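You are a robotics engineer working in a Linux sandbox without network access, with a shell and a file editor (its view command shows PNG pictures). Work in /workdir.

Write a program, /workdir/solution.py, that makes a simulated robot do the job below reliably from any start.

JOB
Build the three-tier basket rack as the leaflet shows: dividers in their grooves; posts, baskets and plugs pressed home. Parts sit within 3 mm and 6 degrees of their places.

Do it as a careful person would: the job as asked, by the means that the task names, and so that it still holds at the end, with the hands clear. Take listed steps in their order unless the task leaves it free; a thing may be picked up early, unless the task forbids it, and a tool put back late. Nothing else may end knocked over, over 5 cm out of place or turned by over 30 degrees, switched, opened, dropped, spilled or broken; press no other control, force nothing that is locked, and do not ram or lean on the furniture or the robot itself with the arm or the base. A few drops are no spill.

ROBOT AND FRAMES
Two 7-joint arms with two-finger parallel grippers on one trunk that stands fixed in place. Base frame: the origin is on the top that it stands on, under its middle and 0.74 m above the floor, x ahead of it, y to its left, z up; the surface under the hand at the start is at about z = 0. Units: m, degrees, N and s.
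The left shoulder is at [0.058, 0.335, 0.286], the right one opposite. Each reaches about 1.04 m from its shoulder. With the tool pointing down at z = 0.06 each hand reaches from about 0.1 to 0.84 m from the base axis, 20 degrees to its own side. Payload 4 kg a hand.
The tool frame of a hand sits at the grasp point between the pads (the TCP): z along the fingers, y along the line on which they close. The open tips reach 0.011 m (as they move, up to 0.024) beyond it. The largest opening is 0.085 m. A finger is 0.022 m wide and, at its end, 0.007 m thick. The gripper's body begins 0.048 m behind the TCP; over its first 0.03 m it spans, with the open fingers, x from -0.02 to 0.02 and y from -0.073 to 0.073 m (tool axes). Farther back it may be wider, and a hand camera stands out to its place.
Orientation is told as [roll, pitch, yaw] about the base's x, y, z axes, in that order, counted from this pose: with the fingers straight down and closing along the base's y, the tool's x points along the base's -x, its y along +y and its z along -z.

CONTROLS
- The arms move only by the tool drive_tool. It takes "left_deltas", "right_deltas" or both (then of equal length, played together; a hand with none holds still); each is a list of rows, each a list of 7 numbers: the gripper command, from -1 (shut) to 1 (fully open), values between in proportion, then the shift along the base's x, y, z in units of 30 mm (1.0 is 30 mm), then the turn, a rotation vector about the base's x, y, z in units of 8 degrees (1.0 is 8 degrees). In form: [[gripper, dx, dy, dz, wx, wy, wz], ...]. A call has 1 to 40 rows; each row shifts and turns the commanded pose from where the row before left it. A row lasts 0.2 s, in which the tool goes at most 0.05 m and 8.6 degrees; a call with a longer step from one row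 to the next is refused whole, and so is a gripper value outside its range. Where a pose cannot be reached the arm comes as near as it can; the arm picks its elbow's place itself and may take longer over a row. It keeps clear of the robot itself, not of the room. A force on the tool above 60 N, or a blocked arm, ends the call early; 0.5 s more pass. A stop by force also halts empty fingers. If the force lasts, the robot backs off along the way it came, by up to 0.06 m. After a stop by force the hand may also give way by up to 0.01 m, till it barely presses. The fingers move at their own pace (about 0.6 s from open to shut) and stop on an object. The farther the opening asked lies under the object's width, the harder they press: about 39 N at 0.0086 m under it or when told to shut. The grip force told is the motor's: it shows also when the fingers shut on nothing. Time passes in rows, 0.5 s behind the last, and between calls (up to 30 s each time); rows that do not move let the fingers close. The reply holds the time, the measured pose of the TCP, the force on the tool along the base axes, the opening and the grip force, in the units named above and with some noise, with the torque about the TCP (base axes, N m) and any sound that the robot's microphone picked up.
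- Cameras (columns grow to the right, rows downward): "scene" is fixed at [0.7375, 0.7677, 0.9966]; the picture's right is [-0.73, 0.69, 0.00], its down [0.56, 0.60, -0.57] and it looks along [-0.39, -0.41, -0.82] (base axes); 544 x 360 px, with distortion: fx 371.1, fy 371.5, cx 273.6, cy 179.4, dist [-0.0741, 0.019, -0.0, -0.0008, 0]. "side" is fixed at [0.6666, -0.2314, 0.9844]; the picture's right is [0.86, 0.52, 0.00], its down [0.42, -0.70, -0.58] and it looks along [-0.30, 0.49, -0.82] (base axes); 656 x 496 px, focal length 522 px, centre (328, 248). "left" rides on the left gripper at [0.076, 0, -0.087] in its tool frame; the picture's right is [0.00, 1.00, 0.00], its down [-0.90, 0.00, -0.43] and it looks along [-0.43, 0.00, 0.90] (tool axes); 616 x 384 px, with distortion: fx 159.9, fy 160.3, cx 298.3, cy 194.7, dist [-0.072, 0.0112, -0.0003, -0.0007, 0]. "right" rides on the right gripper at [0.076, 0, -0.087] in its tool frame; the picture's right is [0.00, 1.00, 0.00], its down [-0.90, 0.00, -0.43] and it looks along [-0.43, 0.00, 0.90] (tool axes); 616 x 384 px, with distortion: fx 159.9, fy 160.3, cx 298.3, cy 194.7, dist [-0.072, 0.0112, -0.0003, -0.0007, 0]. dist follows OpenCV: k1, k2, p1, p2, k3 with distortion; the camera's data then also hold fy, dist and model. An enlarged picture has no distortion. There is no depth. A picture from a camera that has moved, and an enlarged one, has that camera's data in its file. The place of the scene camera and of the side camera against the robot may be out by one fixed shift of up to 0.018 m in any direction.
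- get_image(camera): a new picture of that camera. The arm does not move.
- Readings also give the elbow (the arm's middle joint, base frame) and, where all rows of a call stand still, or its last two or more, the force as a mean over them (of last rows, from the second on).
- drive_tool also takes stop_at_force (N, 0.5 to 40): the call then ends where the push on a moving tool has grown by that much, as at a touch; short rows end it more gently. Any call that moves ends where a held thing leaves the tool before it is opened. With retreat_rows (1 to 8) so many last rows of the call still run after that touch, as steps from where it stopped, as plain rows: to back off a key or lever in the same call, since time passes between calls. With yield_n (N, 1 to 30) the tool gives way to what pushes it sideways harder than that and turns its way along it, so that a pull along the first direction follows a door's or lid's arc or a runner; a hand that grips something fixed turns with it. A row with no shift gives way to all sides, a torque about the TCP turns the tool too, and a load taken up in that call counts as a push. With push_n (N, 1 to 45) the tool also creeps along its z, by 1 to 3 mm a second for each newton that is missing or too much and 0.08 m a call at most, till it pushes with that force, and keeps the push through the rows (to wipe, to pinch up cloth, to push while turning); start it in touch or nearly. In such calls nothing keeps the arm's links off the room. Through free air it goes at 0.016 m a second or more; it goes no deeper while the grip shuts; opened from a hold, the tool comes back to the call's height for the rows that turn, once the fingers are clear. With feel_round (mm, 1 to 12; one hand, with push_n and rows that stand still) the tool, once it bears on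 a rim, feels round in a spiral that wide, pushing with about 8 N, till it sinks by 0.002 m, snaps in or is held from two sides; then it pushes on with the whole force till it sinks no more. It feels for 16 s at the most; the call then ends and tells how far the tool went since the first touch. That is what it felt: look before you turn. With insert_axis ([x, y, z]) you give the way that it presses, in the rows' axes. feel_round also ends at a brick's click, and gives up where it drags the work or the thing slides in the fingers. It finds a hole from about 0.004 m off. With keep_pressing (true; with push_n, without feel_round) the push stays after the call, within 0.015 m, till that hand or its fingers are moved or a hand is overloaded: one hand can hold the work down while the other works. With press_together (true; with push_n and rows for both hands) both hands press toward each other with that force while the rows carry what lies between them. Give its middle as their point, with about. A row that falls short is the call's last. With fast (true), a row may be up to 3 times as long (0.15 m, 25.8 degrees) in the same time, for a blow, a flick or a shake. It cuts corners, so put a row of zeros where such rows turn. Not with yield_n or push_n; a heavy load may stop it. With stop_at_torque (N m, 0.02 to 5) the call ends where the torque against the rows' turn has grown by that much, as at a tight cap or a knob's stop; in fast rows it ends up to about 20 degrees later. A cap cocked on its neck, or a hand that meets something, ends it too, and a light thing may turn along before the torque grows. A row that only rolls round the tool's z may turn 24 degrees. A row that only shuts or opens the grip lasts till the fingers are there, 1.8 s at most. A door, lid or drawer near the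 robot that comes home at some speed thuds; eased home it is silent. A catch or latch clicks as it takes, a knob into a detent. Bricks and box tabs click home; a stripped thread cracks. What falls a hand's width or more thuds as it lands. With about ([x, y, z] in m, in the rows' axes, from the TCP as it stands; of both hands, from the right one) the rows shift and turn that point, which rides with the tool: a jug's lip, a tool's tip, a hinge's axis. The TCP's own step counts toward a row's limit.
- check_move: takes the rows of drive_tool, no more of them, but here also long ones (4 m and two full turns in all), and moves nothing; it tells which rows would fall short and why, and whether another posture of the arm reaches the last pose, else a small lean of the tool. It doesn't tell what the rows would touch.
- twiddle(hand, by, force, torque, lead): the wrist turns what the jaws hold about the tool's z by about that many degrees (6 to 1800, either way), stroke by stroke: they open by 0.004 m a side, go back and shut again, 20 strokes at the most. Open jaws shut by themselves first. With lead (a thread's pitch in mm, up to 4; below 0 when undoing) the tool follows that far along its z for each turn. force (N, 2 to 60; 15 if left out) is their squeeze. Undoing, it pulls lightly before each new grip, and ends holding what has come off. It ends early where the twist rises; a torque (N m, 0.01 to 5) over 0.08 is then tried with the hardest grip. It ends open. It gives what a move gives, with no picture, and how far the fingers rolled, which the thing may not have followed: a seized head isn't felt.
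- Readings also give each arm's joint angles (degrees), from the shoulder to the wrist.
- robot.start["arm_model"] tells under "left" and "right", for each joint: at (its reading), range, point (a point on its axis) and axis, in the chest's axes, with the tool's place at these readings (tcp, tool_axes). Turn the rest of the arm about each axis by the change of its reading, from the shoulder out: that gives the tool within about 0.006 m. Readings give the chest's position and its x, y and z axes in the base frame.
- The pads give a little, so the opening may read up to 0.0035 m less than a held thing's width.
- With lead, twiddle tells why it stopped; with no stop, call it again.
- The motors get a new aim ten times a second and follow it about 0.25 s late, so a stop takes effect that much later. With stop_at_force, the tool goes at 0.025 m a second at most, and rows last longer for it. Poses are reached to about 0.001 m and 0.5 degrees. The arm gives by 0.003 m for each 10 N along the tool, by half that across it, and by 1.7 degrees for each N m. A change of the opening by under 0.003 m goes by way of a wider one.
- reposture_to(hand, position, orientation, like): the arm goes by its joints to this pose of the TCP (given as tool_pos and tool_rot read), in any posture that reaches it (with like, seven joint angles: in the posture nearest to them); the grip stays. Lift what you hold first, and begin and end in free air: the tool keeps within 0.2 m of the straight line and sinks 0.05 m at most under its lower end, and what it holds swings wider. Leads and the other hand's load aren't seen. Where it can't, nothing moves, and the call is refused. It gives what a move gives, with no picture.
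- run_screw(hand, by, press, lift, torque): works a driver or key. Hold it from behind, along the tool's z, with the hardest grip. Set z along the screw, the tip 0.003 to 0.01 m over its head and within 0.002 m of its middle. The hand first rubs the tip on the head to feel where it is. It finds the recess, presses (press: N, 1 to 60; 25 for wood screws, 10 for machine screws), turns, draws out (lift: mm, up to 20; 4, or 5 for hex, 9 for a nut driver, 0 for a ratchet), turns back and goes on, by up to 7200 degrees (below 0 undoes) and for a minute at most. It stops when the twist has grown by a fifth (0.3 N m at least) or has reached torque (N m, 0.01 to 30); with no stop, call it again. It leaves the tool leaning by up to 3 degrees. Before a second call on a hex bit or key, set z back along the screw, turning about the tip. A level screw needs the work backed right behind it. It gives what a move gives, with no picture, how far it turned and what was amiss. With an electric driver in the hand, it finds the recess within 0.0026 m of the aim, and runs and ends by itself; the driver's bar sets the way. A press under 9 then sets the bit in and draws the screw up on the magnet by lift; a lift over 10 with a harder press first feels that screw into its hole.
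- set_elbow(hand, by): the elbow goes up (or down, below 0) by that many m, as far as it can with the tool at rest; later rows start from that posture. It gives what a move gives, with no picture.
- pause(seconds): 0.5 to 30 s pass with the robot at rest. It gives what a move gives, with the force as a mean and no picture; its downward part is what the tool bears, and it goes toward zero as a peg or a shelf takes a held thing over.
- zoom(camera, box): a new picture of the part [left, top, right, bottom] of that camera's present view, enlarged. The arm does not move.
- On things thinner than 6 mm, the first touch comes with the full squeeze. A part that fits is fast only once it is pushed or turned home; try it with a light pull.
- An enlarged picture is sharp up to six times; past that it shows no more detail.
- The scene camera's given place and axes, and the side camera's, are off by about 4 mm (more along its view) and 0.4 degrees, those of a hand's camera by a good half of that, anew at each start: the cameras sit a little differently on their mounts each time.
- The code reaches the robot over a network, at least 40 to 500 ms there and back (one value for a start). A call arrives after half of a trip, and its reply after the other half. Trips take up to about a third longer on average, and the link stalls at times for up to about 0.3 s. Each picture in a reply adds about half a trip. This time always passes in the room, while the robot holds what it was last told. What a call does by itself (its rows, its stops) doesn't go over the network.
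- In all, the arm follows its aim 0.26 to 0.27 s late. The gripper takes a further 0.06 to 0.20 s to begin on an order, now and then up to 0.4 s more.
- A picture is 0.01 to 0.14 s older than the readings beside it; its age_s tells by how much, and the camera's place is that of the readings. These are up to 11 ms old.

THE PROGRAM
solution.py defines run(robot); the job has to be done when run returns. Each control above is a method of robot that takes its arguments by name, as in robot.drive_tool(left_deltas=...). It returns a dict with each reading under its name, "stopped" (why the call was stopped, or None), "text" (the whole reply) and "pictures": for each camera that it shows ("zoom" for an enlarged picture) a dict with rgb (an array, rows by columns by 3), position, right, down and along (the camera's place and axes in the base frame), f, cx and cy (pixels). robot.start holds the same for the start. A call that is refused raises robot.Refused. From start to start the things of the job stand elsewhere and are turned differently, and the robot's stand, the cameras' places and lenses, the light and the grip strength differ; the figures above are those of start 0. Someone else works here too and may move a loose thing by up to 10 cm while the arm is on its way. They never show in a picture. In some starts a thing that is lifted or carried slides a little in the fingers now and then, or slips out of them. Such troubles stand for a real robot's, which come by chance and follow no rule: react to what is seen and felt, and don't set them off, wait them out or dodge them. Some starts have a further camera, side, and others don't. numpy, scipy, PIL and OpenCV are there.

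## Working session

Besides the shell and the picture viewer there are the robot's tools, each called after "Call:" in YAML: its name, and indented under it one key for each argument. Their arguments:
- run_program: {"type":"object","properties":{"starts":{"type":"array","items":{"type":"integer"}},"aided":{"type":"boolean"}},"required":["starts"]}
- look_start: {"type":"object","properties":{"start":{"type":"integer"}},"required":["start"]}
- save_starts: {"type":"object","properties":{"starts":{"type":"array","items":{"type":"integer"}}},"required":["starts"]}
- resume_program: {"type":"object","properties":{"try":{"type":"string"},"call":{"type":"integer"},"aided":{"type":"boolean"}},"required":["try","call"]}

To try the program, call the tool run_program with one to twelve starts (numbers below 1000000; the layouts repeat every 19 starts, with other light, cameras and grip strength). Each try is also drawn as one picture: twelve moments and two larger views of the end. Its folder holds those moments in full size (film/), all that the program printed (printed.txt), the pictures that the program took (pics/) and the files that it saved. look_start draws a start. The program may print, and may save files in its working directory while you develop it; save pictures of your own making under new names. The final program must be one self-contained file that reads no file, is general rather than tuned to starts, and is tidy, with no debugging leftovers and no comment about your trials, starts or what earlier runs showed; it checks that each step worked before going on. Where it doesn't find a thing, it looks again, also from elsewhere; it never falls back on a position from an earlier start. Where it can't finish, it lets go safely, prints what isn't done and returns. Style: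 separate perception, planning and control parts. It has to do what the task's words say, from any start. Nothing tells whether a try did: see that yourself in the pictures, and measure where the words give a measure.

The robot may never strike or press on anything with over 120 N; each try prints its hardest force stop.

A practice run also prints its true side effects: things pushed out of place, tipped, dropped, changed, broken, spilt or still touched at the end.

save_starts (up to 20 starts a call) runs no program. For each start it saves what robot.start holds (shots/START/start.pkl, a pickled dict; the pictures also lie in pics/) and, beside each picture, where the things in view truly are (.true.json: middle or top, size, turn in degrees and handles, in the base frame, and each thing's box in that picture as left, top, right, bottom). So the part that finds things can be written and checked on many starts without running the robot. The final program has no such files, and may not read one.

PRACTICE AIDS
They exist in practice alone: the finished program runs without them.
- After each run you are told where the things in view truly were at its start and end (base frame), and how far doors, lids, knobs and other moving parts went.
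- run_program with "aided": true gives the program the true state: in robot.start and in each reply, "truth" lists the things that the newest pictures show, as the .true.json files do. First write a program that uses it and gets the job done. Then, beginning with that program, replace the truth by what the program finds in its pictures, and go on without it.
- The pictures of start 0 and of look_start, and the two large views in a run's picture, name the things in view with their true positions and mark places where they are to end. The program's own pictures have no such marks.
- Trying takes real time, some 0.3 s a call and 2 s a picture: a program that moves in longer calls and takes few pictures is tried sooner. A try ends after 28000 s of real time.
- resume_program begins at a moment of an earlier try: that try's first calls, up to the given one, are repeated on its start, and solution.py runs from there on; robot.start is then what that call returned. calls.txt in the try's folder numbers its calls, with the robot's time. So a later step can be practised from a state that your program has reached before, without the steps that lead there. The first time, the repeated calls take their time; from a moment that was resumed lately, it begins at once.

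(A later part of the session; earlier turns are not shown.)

```bash
cd /workdir && cat src/40_control.py src/50_scout.py
```

```text
# ======================================================================================
# Control: the arms' moves, with what they felt and heard
# ======================================================================================

class Link:
    """Calls the robot, keeps its latest readings and counts the snaps that it heard."""

    def __init__(self, robot):
        self.robot, self.readings = robot, dict(robot.start)
        self.snaps, self.checks = 0, []

    def call(self, control, **arguments):
        try:
            reply = getattr(self.robot, control)(**arguments)
        except self.robot.Refused as refusal:
            raise Refusal(f"{control} was refused: {refusal}") from refusal
        self.readings.update(reply)
        self.snaps += sum(line.count("snap") for line in reply["text"].splitlines() if "heard" in line)
        for check in self.checks:
            check()
        return reply


class Arm:
    """One arm with its gripper."""

    SHIFT_UNIT, TURN_UNIT = 0.030, 8.0
    OPENINGS, COMMANDS = (0, 0.013, 0.021, 0.030, 0.042, 0.064, 0.085), (-1, -0.7, -0.5, -0.3, 0, 0.5, 1)

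    def __init__(self, link, hand, workshop):
        self.link, self.hand = link, hand
        self.linkage = Linkage(link.readings, hand)
        self.planner = Planner(self.linkage, workshop)
        self.command = 1.0
        self.load = None
        link.checks.append(self._check_load)

    def _reading(self, name):
        return np.array(self.link.readings[f"{self.hand}_{name}"], float)

    @property
    def pose(self):
        roll, pitch, yaw = self._reading("tool_rot")
        return tool_pose(self._reading("tool_pos"), yaw, pitch, roll)

    @property
    def posture(self):
        return np.radians(self._reading("joint angles"))

    @property
    def opening(self):
        return float(self._reading("grip_width"))

    @property
    def force(self):
        return self._reading("contact_force")

    @property
    def load_pose(self):
        return self.pose @ self.load.pose

    def _check_load(self):
        """Keeps a held part's pose up to date, and opens the hand when the part is gone."""
        if self.load:
            part, hold, before = self.load.part, self.load.hold, self.load.part.pose[:3, 3]
            part.pose = self.load_pose
            if self.opening < 0.4 * hold.width:
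                self.load = None
                self.set_opening(hold.opening)
                raise Lost(part, "slipped from the fingers", (before + 2 * part.pose[:3, 3]) / 3)

    def correct_load(self, pose):
        self.load.pose, self.load.part.pose = inverse(self.pose) @ pose, pose

    def hide_in(self, view):
        for screen in hand_screens(self.opening):
            view.hide(transform(self.pose, screen))

    def _drive(self, steps, **options):
        rows = [[self.command, *map(float, step[:3] / self.SHIFT_UNIT), *map(float, step[3:] / self.TURN_UNIT)]
                for step in np.asarray(steps, float)]
        return self.link.call("drive_tool", **{f"{self.hand}_deltas": rows}, **options)

    def set_opening(self, opening):
        command = float(np.interp(opening, self.OPENINGS, self.COMMANDS))
        if command != self.command:
            self.command = command
            self._drive(np.zeros((1, 6)))

    def _reposture(self, pose, posture):
        angles = Rotation.from_matrix(pose[:3, :3] @ FINGERS_DOWN).as_euler("xyz", degrees=True)
        reply = self.link.call("reposture_to", hand=self.hand, position=pose[:3, 3].tolist(),
                               orientation=angles.tolist(), like=np.degrees(posture).tolist())
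        if reply["stopped"]:
            self.hold_still()
            raise Trouble(f"the {self.hand} arm was stopped: {reply['stopped']}")

    def _swing(self, pose, posture, halvings=4):
        """Goes by the joints to a pose; in shorter stages where the robot refuses to."""
        try:
            self._reposture(pose, posture)
        except Refusal:
            if not halvings:
                raise
            halfway = (self.posture + posture) / 2
            self._swing(self.linkage.forward(halfway)[0][0], halfway, halvings - 1)
            self._swing(pose, posture, halvings - 1)

    def _posture_for(self, pose):
        (posture,), (slack,) = self.linkage.solve(pose, near=self.posture)
        if slack <= 0:
            raise Trouble(f"a pose is out of the {self.hand} arm's reach")
        return posture

    def move_to(self, pose, within=0.001):
        """Goes to a pose close by, and again if it ends farther off than wished."""
        for _ in range(3):
            try:
                self._reposture(pose, self._posture_for(pose))
            except Refusal:
                self.glide((pose - self.pose)[:3, 3])
            if np.linalg.norm((self.pose - pose)[:2, 3]) < within:
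                break

    def travel(self, pose, posture=None):
        """Goes to the pose by a clear route."""
        here, posture = self.posture, self._posture_for(pose) if posture is None else posture
        route = self.planner.route(here, posture, self.opening, self.load)
        if route is None:
            raise Trouble(f"the {self.hand} arm has no clear route")
        stops = []
        for station in route:
            pieces = 1 + int(np.degrees(np.abs(station - here)[:6].max()) / 55)
            stops += [here + (station - here) * (i + 1) / pieces for i in range(pieces)]
            here = station
        for stop in stops[:-1]:
            self._swing(self.linkage.forward(stop)[0][0], stop)
        self._swing(pose, posture)

    def glide(self, shift, step=0.010, **options):
        """Moves the tool in a straight line; tells whether it was stopped."""
        rows = int(np.clip(np.ceil(np.linalg.norm(shift) / step), 1, 40))
        return bool(self._drive(np.tile(np.r_[shift, 0, 0, 0] / rows, (rows, 1)), **options)["stopped"])

    def probe(self, shift, force):
        """Moves slowly in a straight line until the push has grown by the force; tells whether it did."""
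        return self.glide(shift, 0.004, stop_at_force=force)

    def push_down(self, force, steps=np.zeros((6, 6))):
        self._drive(steps, push_n=force, insert_axis=[0.0, 0.0, -1.0])

    def rub(self, radius, force):
        """Pushes down while the tool goes out to a level circle, once round it and back."""
        circle = [radius * turned("z", angle)[:, 0] for angle in range(0, 361, 36)]
        places = np.vstack([np.zeros(3), circle, np.zeros((2, 3))])
        self.push_down(force, np.pad(np.diff(places, axis=0), ((0, 0), (0, 3))))

    def hold_still(self):
        """Lets a moment pass, in which fingers that have lost their part shut."""
        self._drive(np.zeros((3, 6)))


class Camera:
    """A hand's camera. It takes enlarged pictures, which have no distortion."""

    def __init__(self, link, arm):
        self.link, self.arm = link, arm
        picture = link.readings["pictures"][arm.hand]
        self.mount = np.zeros(6)
        self.whole = View(picture, self.mount)
        self.distortion = picture.get("dist", (0, 0))[:2]
        self.lens = inverse(arm.pose) @ self.whole.told

    def view(self, points, least=1.6):
        """A picture, enlarged at least so many times, of the part of the view that holds the points."""
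        local = transform(inverse(nudged(self.arm.pose @ self.lens, self.mount)), points)
        rays = np.clip(local[:, :2] / np.maximum(local[:, 2:], 0.01), -1.4, 1.4)
        square = (rays ** 2).sum(1, keepdims=True)
        pixels = rays * (1 + self.distortion[0] * square + self.distortion[1] * square ** 2) * self.whole.focal + self.whole.centre
        size = self.whole.size * np.clip((np.ptp(pixels, axis=0) / self.whole.size).max(), 1 / 6, 1 / least)
        corner = np.clip((pixels.min(0) + pixels.max(0) - size) / 2, 0, self.whole.size - size)
        reply = self.link.call("zoom", camera=self.arm.hand, box=[int(side) for side in (*corner, *(corner + size))])
        view = View(reply["pictures"]["zoom"], self.mount)
        self.arm.hide_in(view)
        return view


class Station:
    """Both arms. One works at a time, while the other waits out of its way."""

    PARKED = {"left": tool_pose((0.37, 0.68, 0.36), -140), "right": tool_pose((0.33, -0.33, 0.38), -140)}

    def __init__(self, robot, workshop):
        self.link = Link(robot)
        self.arms = {hand: Arm(self.link, hand, workshop) for hand in HANDS}
        self.cameras = {hand: Camera(self.link, self.arms[hand]) for hand in HANDS}
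        self.parked = {hand: self.arms[hand].linkage.solve(self.PARKED[hand])[0][0] for hand in HANDS}
        for hand in HANDS:
            self.other(hand).planner.other_parked = self.arms[hand].planner.body(self.parked[hand], 0.085)

    def other(self, hand):
        return self.arms[HANDS[1 - HANDS.index(hand)]]

    def mind(self, hand):
        """Gives the arm, with its planner told where the other one is."""
        other = self.other(hand)
        self.arms[hand].planner.other_arm = other.planner.body(other.posture, other.opening)
        return self.arms[hand]

    def is_parked(self, hand):
        return bool(gap_between(self.arms[hand].pose, self.PARKED[hand]) < 0.02)

    def park(self, hand):
        if not self.is_parked(hand):
            self.mind(hand).travel(self.PARKED[hand], self.parked[hand])

    def use(self, hand):
        self.park(self.other(hand).hand)
        return self.mind(hand)

    def look(self, hand, points, distance, slant=15, bearing=None, wrist=None, least=1.6):
        """Moves the hand's camera to face the points, and takes their picture; None where it can't."""
        arm, camera = self.mind(hand), self.cameras[hand]
        plan = plan_look(arm.planner, arm.posture, camera.lens, np.mean(points, 0), distance, slant, bearing,
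                         arm.opening, arm.load, wrist)
        if plan is None or arm.planner.route(arm.posture, plan[1], arm.opening, arm.load) is None:
            return None
        arm.travel(*plan)
        return camera.view(points, least)


# ======================================================================================
# Looking: where the cameras go, and what is made of their pictures
# ======================================================================================

def area_corners(area, height=BOARD):
    return lattice(area[::2], area[1::2], (height,))


def area_around(place, reach):
    return np.r_[place[:2] - reach, place[:2] + reach]


def area_of(points):
    return np.r_[points[:, :2].min(0), points[:, :2].max(0)]


class Scout:
    """Points the cameras, and keeps the workshop up to date with what they see."""

    AREA = (0.08, -0.29, 0.54, 0.79)
    GROUND_TOPS = (BOARD + BASKET_HEIGHT, TABLE + BASKET_HEIGHT)

    def __init__(self, station, workshop):
        self.station, self.workshop = station, workshop

    def _look(self, points, distance, slant, bearing=None, least=2.0, first=None):
        """A picture of the points by the first hand's camera or the handier one, or else by the other; None where neither can."""
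        leftness = np.mean(points, 0)[1] - 0.22 + 0.12 * (self.station.is_parked("right") - self.station.is_parked("left"))
        for hand in HANDS[::1 if (first == "left" if first else leftness > 0) else -1]:
            self.station.use(hand)
            view = self.station.look(hand, points, distance, slant, bearing, least=least)
            if view:
                return view
        return None

    def _sweep(self, bearing):
        """Pictures of the work area strip by strip, each with the area that it shows."""
        x0, y0, x1, y1 = self.AREA
        for low, high in itertools.pairwise(np.linspace(y0, y1, 5)):
            view = self._look(area_corners((x0, low, x1, high)), 0.42, 25, bearing)
            if view:
                yield view, (x0, max(y0, low - 0.14), x1, min(y1, high + 0.14))

    # --- The kit as it is laid out ---

    def survey(self):
        """Finds the kit. Until it is known, the arms keep above its tallest part."""
        workshop = self.workshop
        workshop.ground.pose = pose_of((BOARD + POST_LENGTH) * UP)
        fits = {"post": [], "divider": [], "plug": []}
        for bearings in ((35, -35), (0,), (75, -75)):
            shots = [shot for bearing in bearings for shot in self._sweep(bearing)]
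            for colour in ("blue", "pink", "yellow"):
                if not workshop.basket(colour):
                    self._note_basket(colour, [view for view, _ in shots])
            for kind in filter(workshop.missing, fits):
                stances = standing(kind, BOARD) + (standing(kind, TABLE) if kind == "plug" else [])
                fits[kind] += [fit for view, area in shots for fit in search(view, kind, stances, area, workshop.bulky)]
                self._note(kind, fits[kind])
            if not any(map(workshop.missing, ("basket", "post", "divider"))):
                break
        workshop.ground.pose = pose_of(BOARD * UP)
        if not workshop.basket("blue"):
            raise Hopeless("the blue basket is not to be seen")

    def _note_basket(self, colour, views):
        pose = find_basket(views, colour, (BLUE_TOP,) if colour == "blue" else self.GROUND_TOPS)
        if pose is not None:
            self.workshop.add(Part("basket", self._calibrate(pose) if colour == "blue" else pose, colour, colour == "blue"))

    def _note(self, kind, fits):
        """Adds the parts that several pictures show at one place, as far as such parts are still missing."""
        for pose in agreed_on(kind, fits):
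            if self.workshop.missing(kind) and self.workshop.is_free(middle_of(kind, pose)):
                self.workshop.add(Part(kind, pose))

    def _calibrate(self, pose):
        """Corrects the cameras' mounts by the blue basket, which stands at about the pose; gives its exact pose."""
        sightings = []
        for hand in HANDS:
            self.station.use(hand)
            for wrist, distance, slant in ((-100, 0.20, 10), (-30, 0.27, 45), (35, 0.32, 8), (100, 0.22, 30)):
                view = self.station.look(hand, transform(pose, BASKET_HULL), distance, slant, wrist=wrist)
                sightings.append(view and sight_basket(view, "blue", pose, FREE))
        sightings = [sighting for sighting in sightings if sighting and gap_between(sighting.pose, pose) < 0.012]
        if len(sightings) < 4:
            raise Hopeless("the blue basket is not seen well enough to set the cameras by it")
        return calibrate(sightings, [self.station.cameras[hand].mount for hand in HANDS], BLUE_TOP)

    # --- A part that was moved or has fallen ---

    def _shots(self, place):
        """Pictures from all sides of a place, if one is given, and then of the whole work area. Each comes with
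        the area that it shows and with the basket that it looks into, if any."""
        def into(baskets, bearing):
            for basket in baskets:
                rim = transform(basket.pose, SOCKETS)
                yield self._look(rim, 0.27, 15, bearing, 1.6), area_of(rim), basket

        baskets = self.workshop.open_baskets
        for bearing in (40, -50, 130, -140) if place is not None else ():
            area = area_around(place, 0.16)
            yield self._look(area_corners(area), 0.34, 20, bearing), area, None
            yield from into([basket for basket in baskets if np.hypot(*(basket.pose[:2, 3] - place[:2])) < 0.22], bearing)
        for bearing in (35, -35, 90, -90):
            yield from ((view, area, None) for view, area in self._sweep(bearing))
            yield from into(baskets, bearing)

    def _candidates(self, kind, view, area, basket):
        """The poses at which a picture seems to show a part that is not yet known, the likeliest first."""
        if basket:
            floor = basket.pose[2, 3] + FLOOR_LEVEL
            stances = standing(kind, floor) + lying(kind, floor + 0.15 * HEIGHT[kind])
            known = [part for part in self.workshop.bulky if part.kind not in ("basket", "leg")]
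        else:
            stances, known = standing(kind, BOARD) + standing(kind, TABLE) + lying(kind, BOARD), self.workshop.bulky
        least = {"plug": 0.48, "post": 0.40, "divider": 0.34}[kind]
        return [fit.pose for fit in search(view, kind, stances, area, known)[:2] if fit.support > least]

    def _examine(self, kind, pose, view):
        """The exact pose of a part that a picture seems to show, from close pictures of it; None if it is not there."""
        facing = bearing_of(pose[:3, 0 if kind == "divider" else 2]) + 90
        looks = [self._look(corners_of(kind, pose, 0.025), 0.21, 28, facing + turn, 1.6) for turn in (0, 90, 180)]
        views = [view, *filter(None, looks)]
        fit = pin_down(views, kind, pose)
        return settled(kind, fit.pose) if len(views) > 1 and fit.support > 0.4 and looks_right_in(views, kind, fit.pose) else None

    def _poses_seen(self, kind, colour, place, seats):
        """The exact poses at which a missing part is seen, as the search goes on: above its seats first."""
        for seat in seats:
            if kind != "basket" and place is not None and np.hypot(*(seat[:2, 3] - place[:2])) < 0.03:
                yield self.inspect(kind, colour, seat)
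        tried = []
        for view, area, basket in self._shots(place):
            if view and kind == "basket":
                yield find_basket([view], colour, (*self.GROUND_TOPS, *(seat[2, 3] for seat in seats)))
            elif view:
                for pose in self._candidates(kind, view, area, basket):
                    if sum(np.linalg.norm(middle_of(kind, pose) - other) < 0.025 for other in tried) < 2:
                        tried.append(middle_of(kind, pose))
                        yield self._examine(kind, pose, view)

    def find(self, kind, colour, place, seats):
        """Looks for a missing part, first round the place where it last was; gives it, or None."""
        for pose in self._poses_seen(kind, colour, place, seats):
            if pose is not None and self.workshop.is_free(middle_of(kind, pose)):
                self.workshop.parts.append(Part(kind, pose, colour, examined=True))
                return self.workshop.parts[-1]
        return None

    # --- Measuring and checking ---

    def confirm(self, hand, part):
        """Whether the hand's camera sees a loose part stand about where it was; if so, its pose is brought up to date."""
        camera, kind = self.station.cameras[hand], part.kind
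        if lean_of(part.pose) > 2:
            return False
        if kind == "basket":
            view = camera.view(corners_of(kind, part.pose, 0.012), 1.3)
            sighting = sight_basket(view, part.colour, part.pose, FREE, 40)
            if not (sighting and rim_agrees(view, part.colour, sighting.pose)):
                return False
            pose = at_rest(sighting.pose, self.GROUND_TOPS)
        else:
            view = camera.view(corners_of(kind, part.pose, 0.02))
            fits = [fit for stances in (standing, upside_down) for fit in search(
                view, kind, stances(kind, BOARD) + stances(kind, TABLE), area_around(part.pose[:3, 3], 0.015), tries=8)]
            fit = fits and likeliest([view], kind, fits)
            if not fit or fit.support < 0.42 or lean_of(fit.pose) > 35:
                return False
            pose = fit.pose
        part.pose = turned_like(kind, pose, part.pose)
        return True

    def measure_basket(self, basket, view):
        """Brings the place of a basket of the rack up to date, if the picture shows its floor."""
        sighting = sight_basket(view, basket.colour, basket.pose)
        if sighting and gap_between(sighting.pose, basket.pose) < 0.008:
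            basket.pose = sighting.pose

    def measure_posts(self, basket, places, hand, bearing):
        """The poses of the posts that should stand at these places on a basket; None for one that is not there."""
        corners = np.vstack([corners_of("post", basket.pose @ place, 0.008) for place in places])
        view = self._look(corners, 0.32, 0, bearing, 1.4, hand)
        if view:
            self.measure_basket(basket, view)
        poses = []
        for seat in basket.pose @ np.array(places):
            fit = view and Matcher([view], "post", seat, (0.001, 0.001, 0.0003, 0.012, 0.012, 0), seat @ pose_of(-POST_LENGTH * UP)).best()
            poses.append(fit.pose if fit and fit.support > 0.4 else self.inspect("post", "", seat))
        return poses

    def _side_view(self, arm, points):
        """A picture of what an arm holds, taken by the other hand's camera from the side of a finger; or None."""
        other = self.station.other(arm.hand)
        side = arm.pose[:3, 1] * np.sign(arm.pose[:3, 1] @ (other.linkage.shoulder - arm.pose[:3, 3]))
        view = self.station.look(other.hand, points, 0.30, 55, bearing_of(side))
        self.station.mind(arm.hand)
        if view:
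            arm.hide_in(view)
        return view

    def measure_load(self, arm):
        """Finds how a held part sits in the fingers. Where that is in doubt, the other hand's camera looks as well,
        which also shows a long slide."""
        load, camera = arm.load, self.station.cameras[arm.hand]
        kind, guess = load.part.kind, arm.load_pose
        if kind == "basket":
            sighting = sight_basket(camera.view(transform(guess, HOLES)), load.part.colour, guess, FREE)
            if sighting:
                arm.correct_load(sighting.pose)
            return
        downhill = unit(arm.pose[:3, 1] * arm.pose[2, 1] - UP)
        corners = corners_of(kind, guess, 0.012)
        own = (kind == "post" or load.hold.passing) and camera.view(corners)
        side = load.doubts and self._side_view(arm, np.vstack([corners, corners + 0.015 * downhill]))
        if own or side:
            views, doubt = list(filter(None, (own, side))), (0.003, 0.0005, 0.003, 0.004, 0.06, 0.004)
            fits = {slide: Matcher(views, kind, shifted(guess, slide * downhill), doubt, arm.pose @ pose_of(0.012 * UP)).best()
                    for slide in ((0, 0.010, 0.020) if side and kind != "plug" else (0,))}
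            fit = fits[max(fits, key=lambda slide: fits[slide].merit - 4 * slide)]
            if fit.support > 0.4 and (load.doubts or max(misplacement(kind, fit.pose, guess)) > 0.0025):
                arm.correct_load(fit.pose)

    def inspect(self, kind, colour, seat):
        """The pose of a part that should be in its seat, as pictures show it; None if it is not about there."""
        if kind == "basket":
            for bearing in (None, 90, -90):
                view = self._look(transform(seat, SOCKETS), 0.22, 10, bearing, 1.6)
                sighting = view and sight_basket(view, colour, seat, FREE, 40)
                if sighting:
                    return sighting.pose
            return None
        view = self._look(corners_of(kind, seat, 0.02), 0.22, 30, yaw_of(seat) + 90 if kind == "divider" else None)
        if view is None:
            return None
        fit = Matcher([view], kind, seat, (0.002, 0.002, 0.002, 0.04, 0.04, 0.03 * (kind == "divider"))).best()
        if kind != "plug" and fit.support > 0.3 and is_home(kind, fit.pose, seat) and looks_right_in([view], kind, fit.pose):
            return fit.pose
        return self._examine(kind, seat, view)
```

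```bash
cd /workdir && cat src/60_job.py
```

```text
# ======================================================================================
# The job
# ======================================================================================

class Builder:
    """Takes the leaflet's steps."""

    # How far above its seat a part is clear of it, and how high it may seem when it is in: a divider may have slid in the fingers.
    CLEAR = {"post": 0.019, "plug": 0.0175, "basket": 0.017, "divider": HOVER["divider"]}
    SUNK = {"post": 0.005, "plug": 0.005, "basket": 0.006, "divider": 0.029}
    MOST_FAILURES = 12

    def __init__(self, robot):
        self.workshop = Workshop()
        self.station = Station(robot, self.workshop)
        self.scout = Scout(self.station, self.workshop)
        self.steps = leaflet()
        self.slots = [slot for step in self.steps for slot in step]
        self.loss = None

    @property
    def due_slots(self):
        """The open slots of the first step that is not done."""
        return next(filter(None, ([slot for slot in step if not slot.done] for step in self.steps)), [])

    @property
    def loaded_arm(self):
        return next((arm for arm in self.station.arms.values() if arm.load), None)

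    def seat_of(self, slot):
        return self.workshop.basket(slot.base).pose @ slot.pose

    def build(self):
        self.scout.survey()
        failures = Counter()
        while slots := self.due_slots:
            try:
                self.advance(slots)
            except Trouble as trouble:
                print(f"{slots[0].name}: {trouble}")
                failures[slots[0].name] += 1
                if failures[slots[0].name] > self.MOST_FAILURES:
                    raise Hopeless("a step keeps failing") from trouble
                if self.loaded_arm:
                    self.loaded_arm.load.doubts += 1
                elif isinstance(trouble, Lost):
                    self.workshop.parts.remove(trouble.part)
                    self.loss = trouble

    def advance(self, slots):
        """Does what is next for the open slots. A part with which the hand keeps failing is put down, and looked at anew."""
        if self.loss:
            self.find_again(slots)
        elif self.loaded_arm and self.loaded_arm.load.doubts > 2:
            raise Lost(self.put_down(self.loaded_arm), "was put down")
        elif any(slot.part for slot in slots):
            self.secure(next(slot for slot in slots if slot.part))
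        else:
            self.fill_one(slots)

    def find_again(self, slots):
        """Looks for the lost part, which may have dropped into a slot."""
        seats = [self.seat_of(slot) for slot in slots]
        part = self.scout.find(self.loss.part.kind, self.loss.part.colour, self.loss.place, seats)
        self.loss = None
        for slot, seat in zip(slots, seats):
            if part and has_entered(part.kind, part.pose, seat):
                slot.part = part

    def fill_one(self, slots):
        kind, colour, base = slots[0].kind, slots[0].colour, self.workshop.basket(slots[0].base)
        seats = [self.seat_of(slot) for slot in slots]
        if not self.loaded_arm:
            hand, grasp = self.choose_grasp(kind, colour, seats)
            if kind == "basket" and grasp.part.pose[2, 3] < base.pose[2, 3] + BASKET_HEIGHT:
                self.check_tier(slots[0], hand, grasp)
            self.fetch(hand, grasp)
        if self.loaded_arm.load.hold.passing:
            self.hand_over(self.loaded_arm, seats)
        self.insert(self.loaded_arm, *self.bring(self.loaded_arm, base, slots))

    def check_tier(self, slot, hand, grasp):
        """Looks whether the tier under a basket's slot is whole, and aims the slot at the tops of its posts. The hand looks
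        turned as it will hold the basket, so that its camera errs alike both times. If the basket had gone astray, it may
        have struck the dividers."""
        arm, base = self.station.arms[hand], self.workshop.basket(slot.base)
        posts, dividers = ([below for below in self.slots if (below.base, below.kind) == (slot.base, kind)] for kind in ("post", "divider"))
        load = Load(grasp.part, inverse(grasp.hold.pose), grasp.hold)
        tool = plan_seat(arm.planner, grasp.posture, load, [self.seat_of(slot)])[1] @ grasp.hold.pose
        poses = self.scout.measure_posts(base, [post.pose for post in posts], hand, yaw_of(tool))
        poses += [self.scout.inspect("divider", "", self.seat_of(divider)) for divider in dividers if grasp.part.examined]
        for below, pose in zip(posts + dividers, poses):
            below.done = pose is not None and is_home(below.kind, pose, self.seat_of(below))
        if not all(below.done for below in posts + dividers):
            raise Trouble("a part under it is no longer home")
        slot.pose = fit_on_points(pose_of(TIER * UP), SOCKETS, transform(inverse(base.pose), np.array(poses)[:4, :3, 3]))

    # --- Taking a part ---

    def plan_taking(self, part, seats):
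        """The hand and grasp that suit a part best, or None."""
        grasps = {hand: plan_grasp(arm.planner.alone(), arm.posture, part, seats) for hand, arm in self.station.arms.items()}
        for hand in sorted(filter(grasps.get, HANDS), key=lambda hand: grasps[hand].cost + 0.6 * self.station.is_parked(hand)):
            arm, grasp = self.station.arms[hand], grasps[hand]
            if arm.planner.alone().route(arm.posture, grasp.posture, grasp.hold.opening):
                return hand, grasp
        return None

    def choose_grasp(self, kind, colour, seats):
        """The hand and grasp for one of the loose parts."""
        if not self.workshop.loose(kind, colour) and not self.scout.find(kind, colour, None, seats):
            raise Hopeless(f"a {colour or 'further'} {kind} is not to be seen")
        for part in self.workshop.in_turn(kind, colour):
            if plan := self.plan_taking(part, seats):
                return plan
        raise Lost(part, "cannot be taken where it is thought to be")

    def approach(self, hand, grasp, aside=0.0):
        """Brings the open hand to where it starts for a grasp, or so far beside that; gives the arm."""
        arm = self.station.use(hand)
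        arm.set_opening(grasp.hold.opening)
        above = shifted(grasp.pose, grasp.retreat + aside * grasp.pose[:3, 1])
        arm.travel(above, arm.linkage.solve(above, near=grasp.posture)[0][0])
        return arm

    def fetch(self, hand, grasp):
        """Takes and lifts a loose part, after a last look at it."""
        part, kind = grasp.part, grasp.part.kind
        arm = self.approach(hand, grasp, 0.06 * (kind == "divider" and not part.examined))
        examined, part.examined = part.examined, False
        if not examined and not self.scout.confirm(hand, part):
            raise Lost(part, "is not where it was seen")
        load = self.grip(arm, grasp)
        self.workshop.vacant.append(Part(kind, part.pose))
        arm.load, start = load, arm.pose
        if arm.probe(grasp.retreat, 12):
            arm.probe((start - arm.pose)[:3, 3], 4)
            self.let_go(arm, self.workshop.vacant.pop().pose, False)
            raise Lost(part, "does not come free")

    def grip(self, arm, grasp):
        """Moves the open fingers round a part and shuts them on it; gives the load."""
        hold, way = grasp.hold, -unit(grasp.retreat)
        arm.move_to(shifted(grasp.pose, grasp.retreat))
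        goal = shifted(grasp.pose, -0.008 * hold.feels * way)
        arm.probe((goal - arm.pose)[:3, 3], 6)
        blocked = (goal - arm.pose)[:3, 3] @ way > 0.003
        if not blocked:
            if gap_between(goal, arm.pose) > 0.0012:
                arm.move_to(goal)
            if hold.feels:
                arm.probe(0.012 * way, 2.5)
            arm.set_opening(0)
        if blocked or abs(arm.opening - hold.width) > min(0.004, 0.6 * hold.width):
            width = arm.opening
            arm.planner.shunned.append(grasp.pose)
            arm.set_opening(hold.opening)
            arm.glide(grasp.retreat)
            raise Lost(grasp.part, "was missed: the fingers " + ("met something" if blocked else f"shut at {width * 1000:.0f} mm"))
        miss = (inverse(arm.pose) @ grasp.pose)[:3, 3] * (1, 0, 1)
        return Load(grasp.part, shifted(inverse(hold.pose), miss), hold, int(lean_of(grasp.part.pose) > 2))

    def hand_over(self, giver, seats):
        """Passes a part that was picked up from a fall to the other hand, which takes it by its top.
        Each try holds the part out in another way."""
        taker, load = self.station.other(giver.hand), giver.load
        places = seats + [place.pose for place in self.workshop.stands(load.part.kind)]
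        self.station.use(giver.hand)
        offer = plan_offer(giver.planner, taker.planner, giver.posture, taker.posture, load, places)
        if offer is None:
            raise Trouble(f"the hands cannot meet to pass the {load.part.name}")
        giver.planner.shunned.append(offer[0])
        giver.travel(*offer)
        self.scout.measure_load(giver)
        planner = self.station.mind(taker.hand).planner
        grasp = plan_grasp(planner, taker.posture, load.part, seats, True) or plan_grasp(planner, taker.posture, load.part, places, True)
        if grasp is None:
            raise Trouble(f"the {taker.hand} hand cannot get at the {load.part.name}")
        taker.set_opening(grasp.hold.opening)
        taker.travel(shifted(grasp.pose, grasp.retreat), grasp.posture)
        taken = self.grip(taker, grasp)
        giver.load, taker.load = None, replace(taken, doubts=1)
        giver.set_opening(load.hold.opening)
        giver.glide(-0.06 * giver.pose[:3, 2])

    # --- Putting it in ---

    def bring(self, arm, base, slots):
        """Carries the load above one of the slots; gives that slot and the part's pose in it."""
        kind = arm.load.part.kind
        for _ in range(3):
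            plan = plan_seat(self.station.use(arm.hand).planner, arm.posture, arm.load, [self.seat_of(slot) for slot in slots])
            if plan is None:
                raise Lost(self.put_down(arm), f"cannot be brought to its place by the {arm.hand} hand")
            which, seat, posture = plan
            local, before = inverse(base.pose) @ seat, arm.load.pose
            arm.travel(shifted(seat @ inverse(before), HOVER[kind] * UP), posture)
            self.scout.measure_load(arm)
            if angle_between(before, arm.load.pose) < 5:
                break
        if kind != "basket":
            self.scout.measure_basket(base, self.station.cameras[arm.hand].view(transform(base.pose, HOLES), 2))
        return slots[which], base.pose @ local

    def touch_down(self, arm):
        return arm.probe(-(self.CLEAR[arm.load.part.kind] + 0.008) * UP, 4)

    def goes_in(self, arm, seat, snaps):
        """Lowers the load onto its place in the rack, and tells whether it is in. A basket is rubbed round on the posts
        until it sinks; a post or plug is pressed."""
        kind = arm.load.part.kind
        if kind == "basket":
            arm.push_down(3)
            for radius in (0.0015, 0.0025, 0.0035):
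                if arm.load_pose[2, 3] - seat[2, 3] > 0.005:
                    arm.rub(radius, 3)
            self.scout.measure_load(arm)
        elif not self.touch_down(arm):
            return False
        elif kind != "divider":
            arm.push_down(14)
        return self.station.link.snaps > snaps or misplacement(kind, arm.load_pose, seat)[1] < self.SUNK[kind]

    def feel_into(self, arm, seat, doubts, goes_in):
        """Tries the load at a seat and round it until it goes in, or is caught there; tells whether it did."""
        kind = arm.load.part.kind
        for offset in search_pattern(kind, seat, doubts):
            start = shifted(seat @ inverse(arm.load.pose), offset + self.CLEAR[kind] * UP)
            arm.move_to(start, 0.0007)
            if goes_in() or arm.probe((start - arm.pose)[2, 3] * UP, 8):
                return True
        arm.glide((HOVER[kind] - self.CLEAR[kind]) * UP)
        return False

    def insert(self, arm, slot, seat):
        """Sets the load into its place and lets go of it there. Only what has snapped home is done with."""
        snaps = self.station.link.snaps
        if not self.feel_into(arm, seat, arm.load.doubts, lambda: self.goes_in(arm, seat, snaps)):
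            raise Trouble(f"the {arm.load.part.name} did not go in")
        slot.part = self.let_go(arm, seat, True)
        slot.done = slot.kind in ("post", "plug") and self.station.link.snaps > snaps

    def let_go(self, arm, pose, fitted):
        part, hold, arm.load = arm.load.part, arm.load.hold, None
        part.pose, part.fitted = pose, fitted
        arm.set_opening(hold.opening)
        arm.glide(HOVER[part.kind] * UP)
        return part

    def secure(self, slot):
        """Makes sure by sight and by pressing on it that the part in a slot is home."""
        part, height = slot.part, np.inf
        kind, seat = part.kind, turned_like(part.kind, self.seat_of(slot), part.pose)
        for _ in range(4):
            pose = self.scout.inspect(kind, part.colour, seat)
            slot.part, part.fitted = None, False
            if pose is None:
                raise Lost(part, "is not in its place")
            part.pose, part.examined = pose, True
            if not has_entered(kind, pose, seat):
                break
            if (height < 0.0015 and lean_of(pose) < 1.5) or (is_home(kind, pose, seat) and (height < 0.004 or kind == "divider")):
                part.pose, part.fitted, part.examined = shifted(seat, (pose - seat)[:3, 3] * (1, 1, 0)), True, False
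                slot.part, slot.done = part, True
                return
            if kind == "post" and lean_of(pose) > 1.5:
                self.set_straight(part, seat)
            height = self.press(part, seat[2, 3] - pose[2, 3], self.workshop.basket(slot.base))
        raise Trouble(f"the {part.name} is not home")

    def set_straight(self, post, seat):
        """Grips a post that leans in its socket, and stands it upright."""
        plan = self.plan_taking(post, [seat])
        if plan is None:
            raise Trouble("no hand can get at a post that leans")
        arm, grasp = self.approach(*plan), plan[1]
        load = self.grip(arm, grasp)
        post.pose = level_pose((*seat[:2, 3], post.pose[2, 3]), yaw_of(post.pose @ grasp.turn))
        try:
            arm.move_to(post.pose @ inverse(load.pose))
        finally:
            arm.set_opening(grasp.hold.opening)
            arm.glide(grasp.retreat)

    def press(self, part, sink, base):
        """Presses a finger tip on the middle of a part that should sink by so much; gives how far it stayed above that."""
        place, retreat = transform(part.pose, (0, 0, FLOOR_LEVEL if part.kind == "basket" else 0)), 0.035 * UP
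        plans = {hand: plan_press(arm.planner.alone(), arm.posture, place, retreat, [part, base])
                 for hand, arm in self.station.arms.items()}
        hand = min(HANDS, key=lambda hand: plans[hand][0] + 1.5 * self.station.is_parked(hand) if plans[hand] else np.inf)
        if plans[hand] is None:
            raise Trouble(f"no hand reaches the top of the {part.name}")
        _, goal, posture = plans[hand]
        arm = self.station.use(hand)
        arm.set_opening(0)
        arm.travel(shifted(goal, retreat), posture)
        touched = arm.probe(-retreat + (sink - 0.004) * UP, 3)
        if touched:
            arm.push_down(14)
        height = arm.pose[2, 3] - goal[2, 3] - sink
        arm.glide(retreat + 0.02 * UP)
        return height if touched else np.inf

    # --- Letting go without a result ---

    def put_down(self, arm):
        """Sets the load where such a part stood; one that is not yet held by its top goes back where it lay."""
        kind = arm.load.part.kind
        places = self.workshop.vacant[-1:] if arm.load.hold.passing else self.workshop.stands(kind)
        plan = places and plan_seat(self.station.use(arm.hand).planner, arm.posture, arm.load, [place.pose for place in places])
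        if not plan:
            raise Trouble(f"there is no place to put the {arm.load.part.name} down")
        which, seat, posture = plan
        arm.travel(shifted(seat @ inverse(arm.load.pose), HOVER[kind] * UP), posture)
        most = self.SUNK[kind] if kind in ("post", "divider") else np.inf
        if not self.feel_into(arm, seat, 2, lambda: self.touch_down(arm) and arm.load_pose[2, 3] - seat[2, 3] < most):
            raise Trouble(f"the {arm.load.part.name} did not go back into its holder")
        self.workshop.vacant.remove(places[which])
        return self.let_go(arm, seat, False)

    def lower(self, arm):
        """Lowers the load where it is, until something bears it."""
        for _ in range(4):
            if arm.probe(-0.12 * UP, 4):
                break
        self.let_go(arm, arm.load_pose, False)

    def finish(self):
        """Leaves both hands empty and clear of the work."""
        for release in (self.put_down, self.lower):
            if self.loaded_arm:
                with reporting():
                    release(self.loaded_arm)
        for hand in HANDS:
            with reporting():
                self.station.park(hand)


@contextmanager
def reporting():
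    try:
        yield
    except (Trouble, Hopeless) as trouble:
        print(f"Stopped: {trouble}.")


def run(robot):
    builder = Builder(robot)
    with reporting():
        builder.build()
    builder.finish()
    for slot in builder.slots:
        if not slot.done:
            print(f"Not done: the {slot.name}.")
    if not builder.due_slots:
        print("The rack is built.")
```

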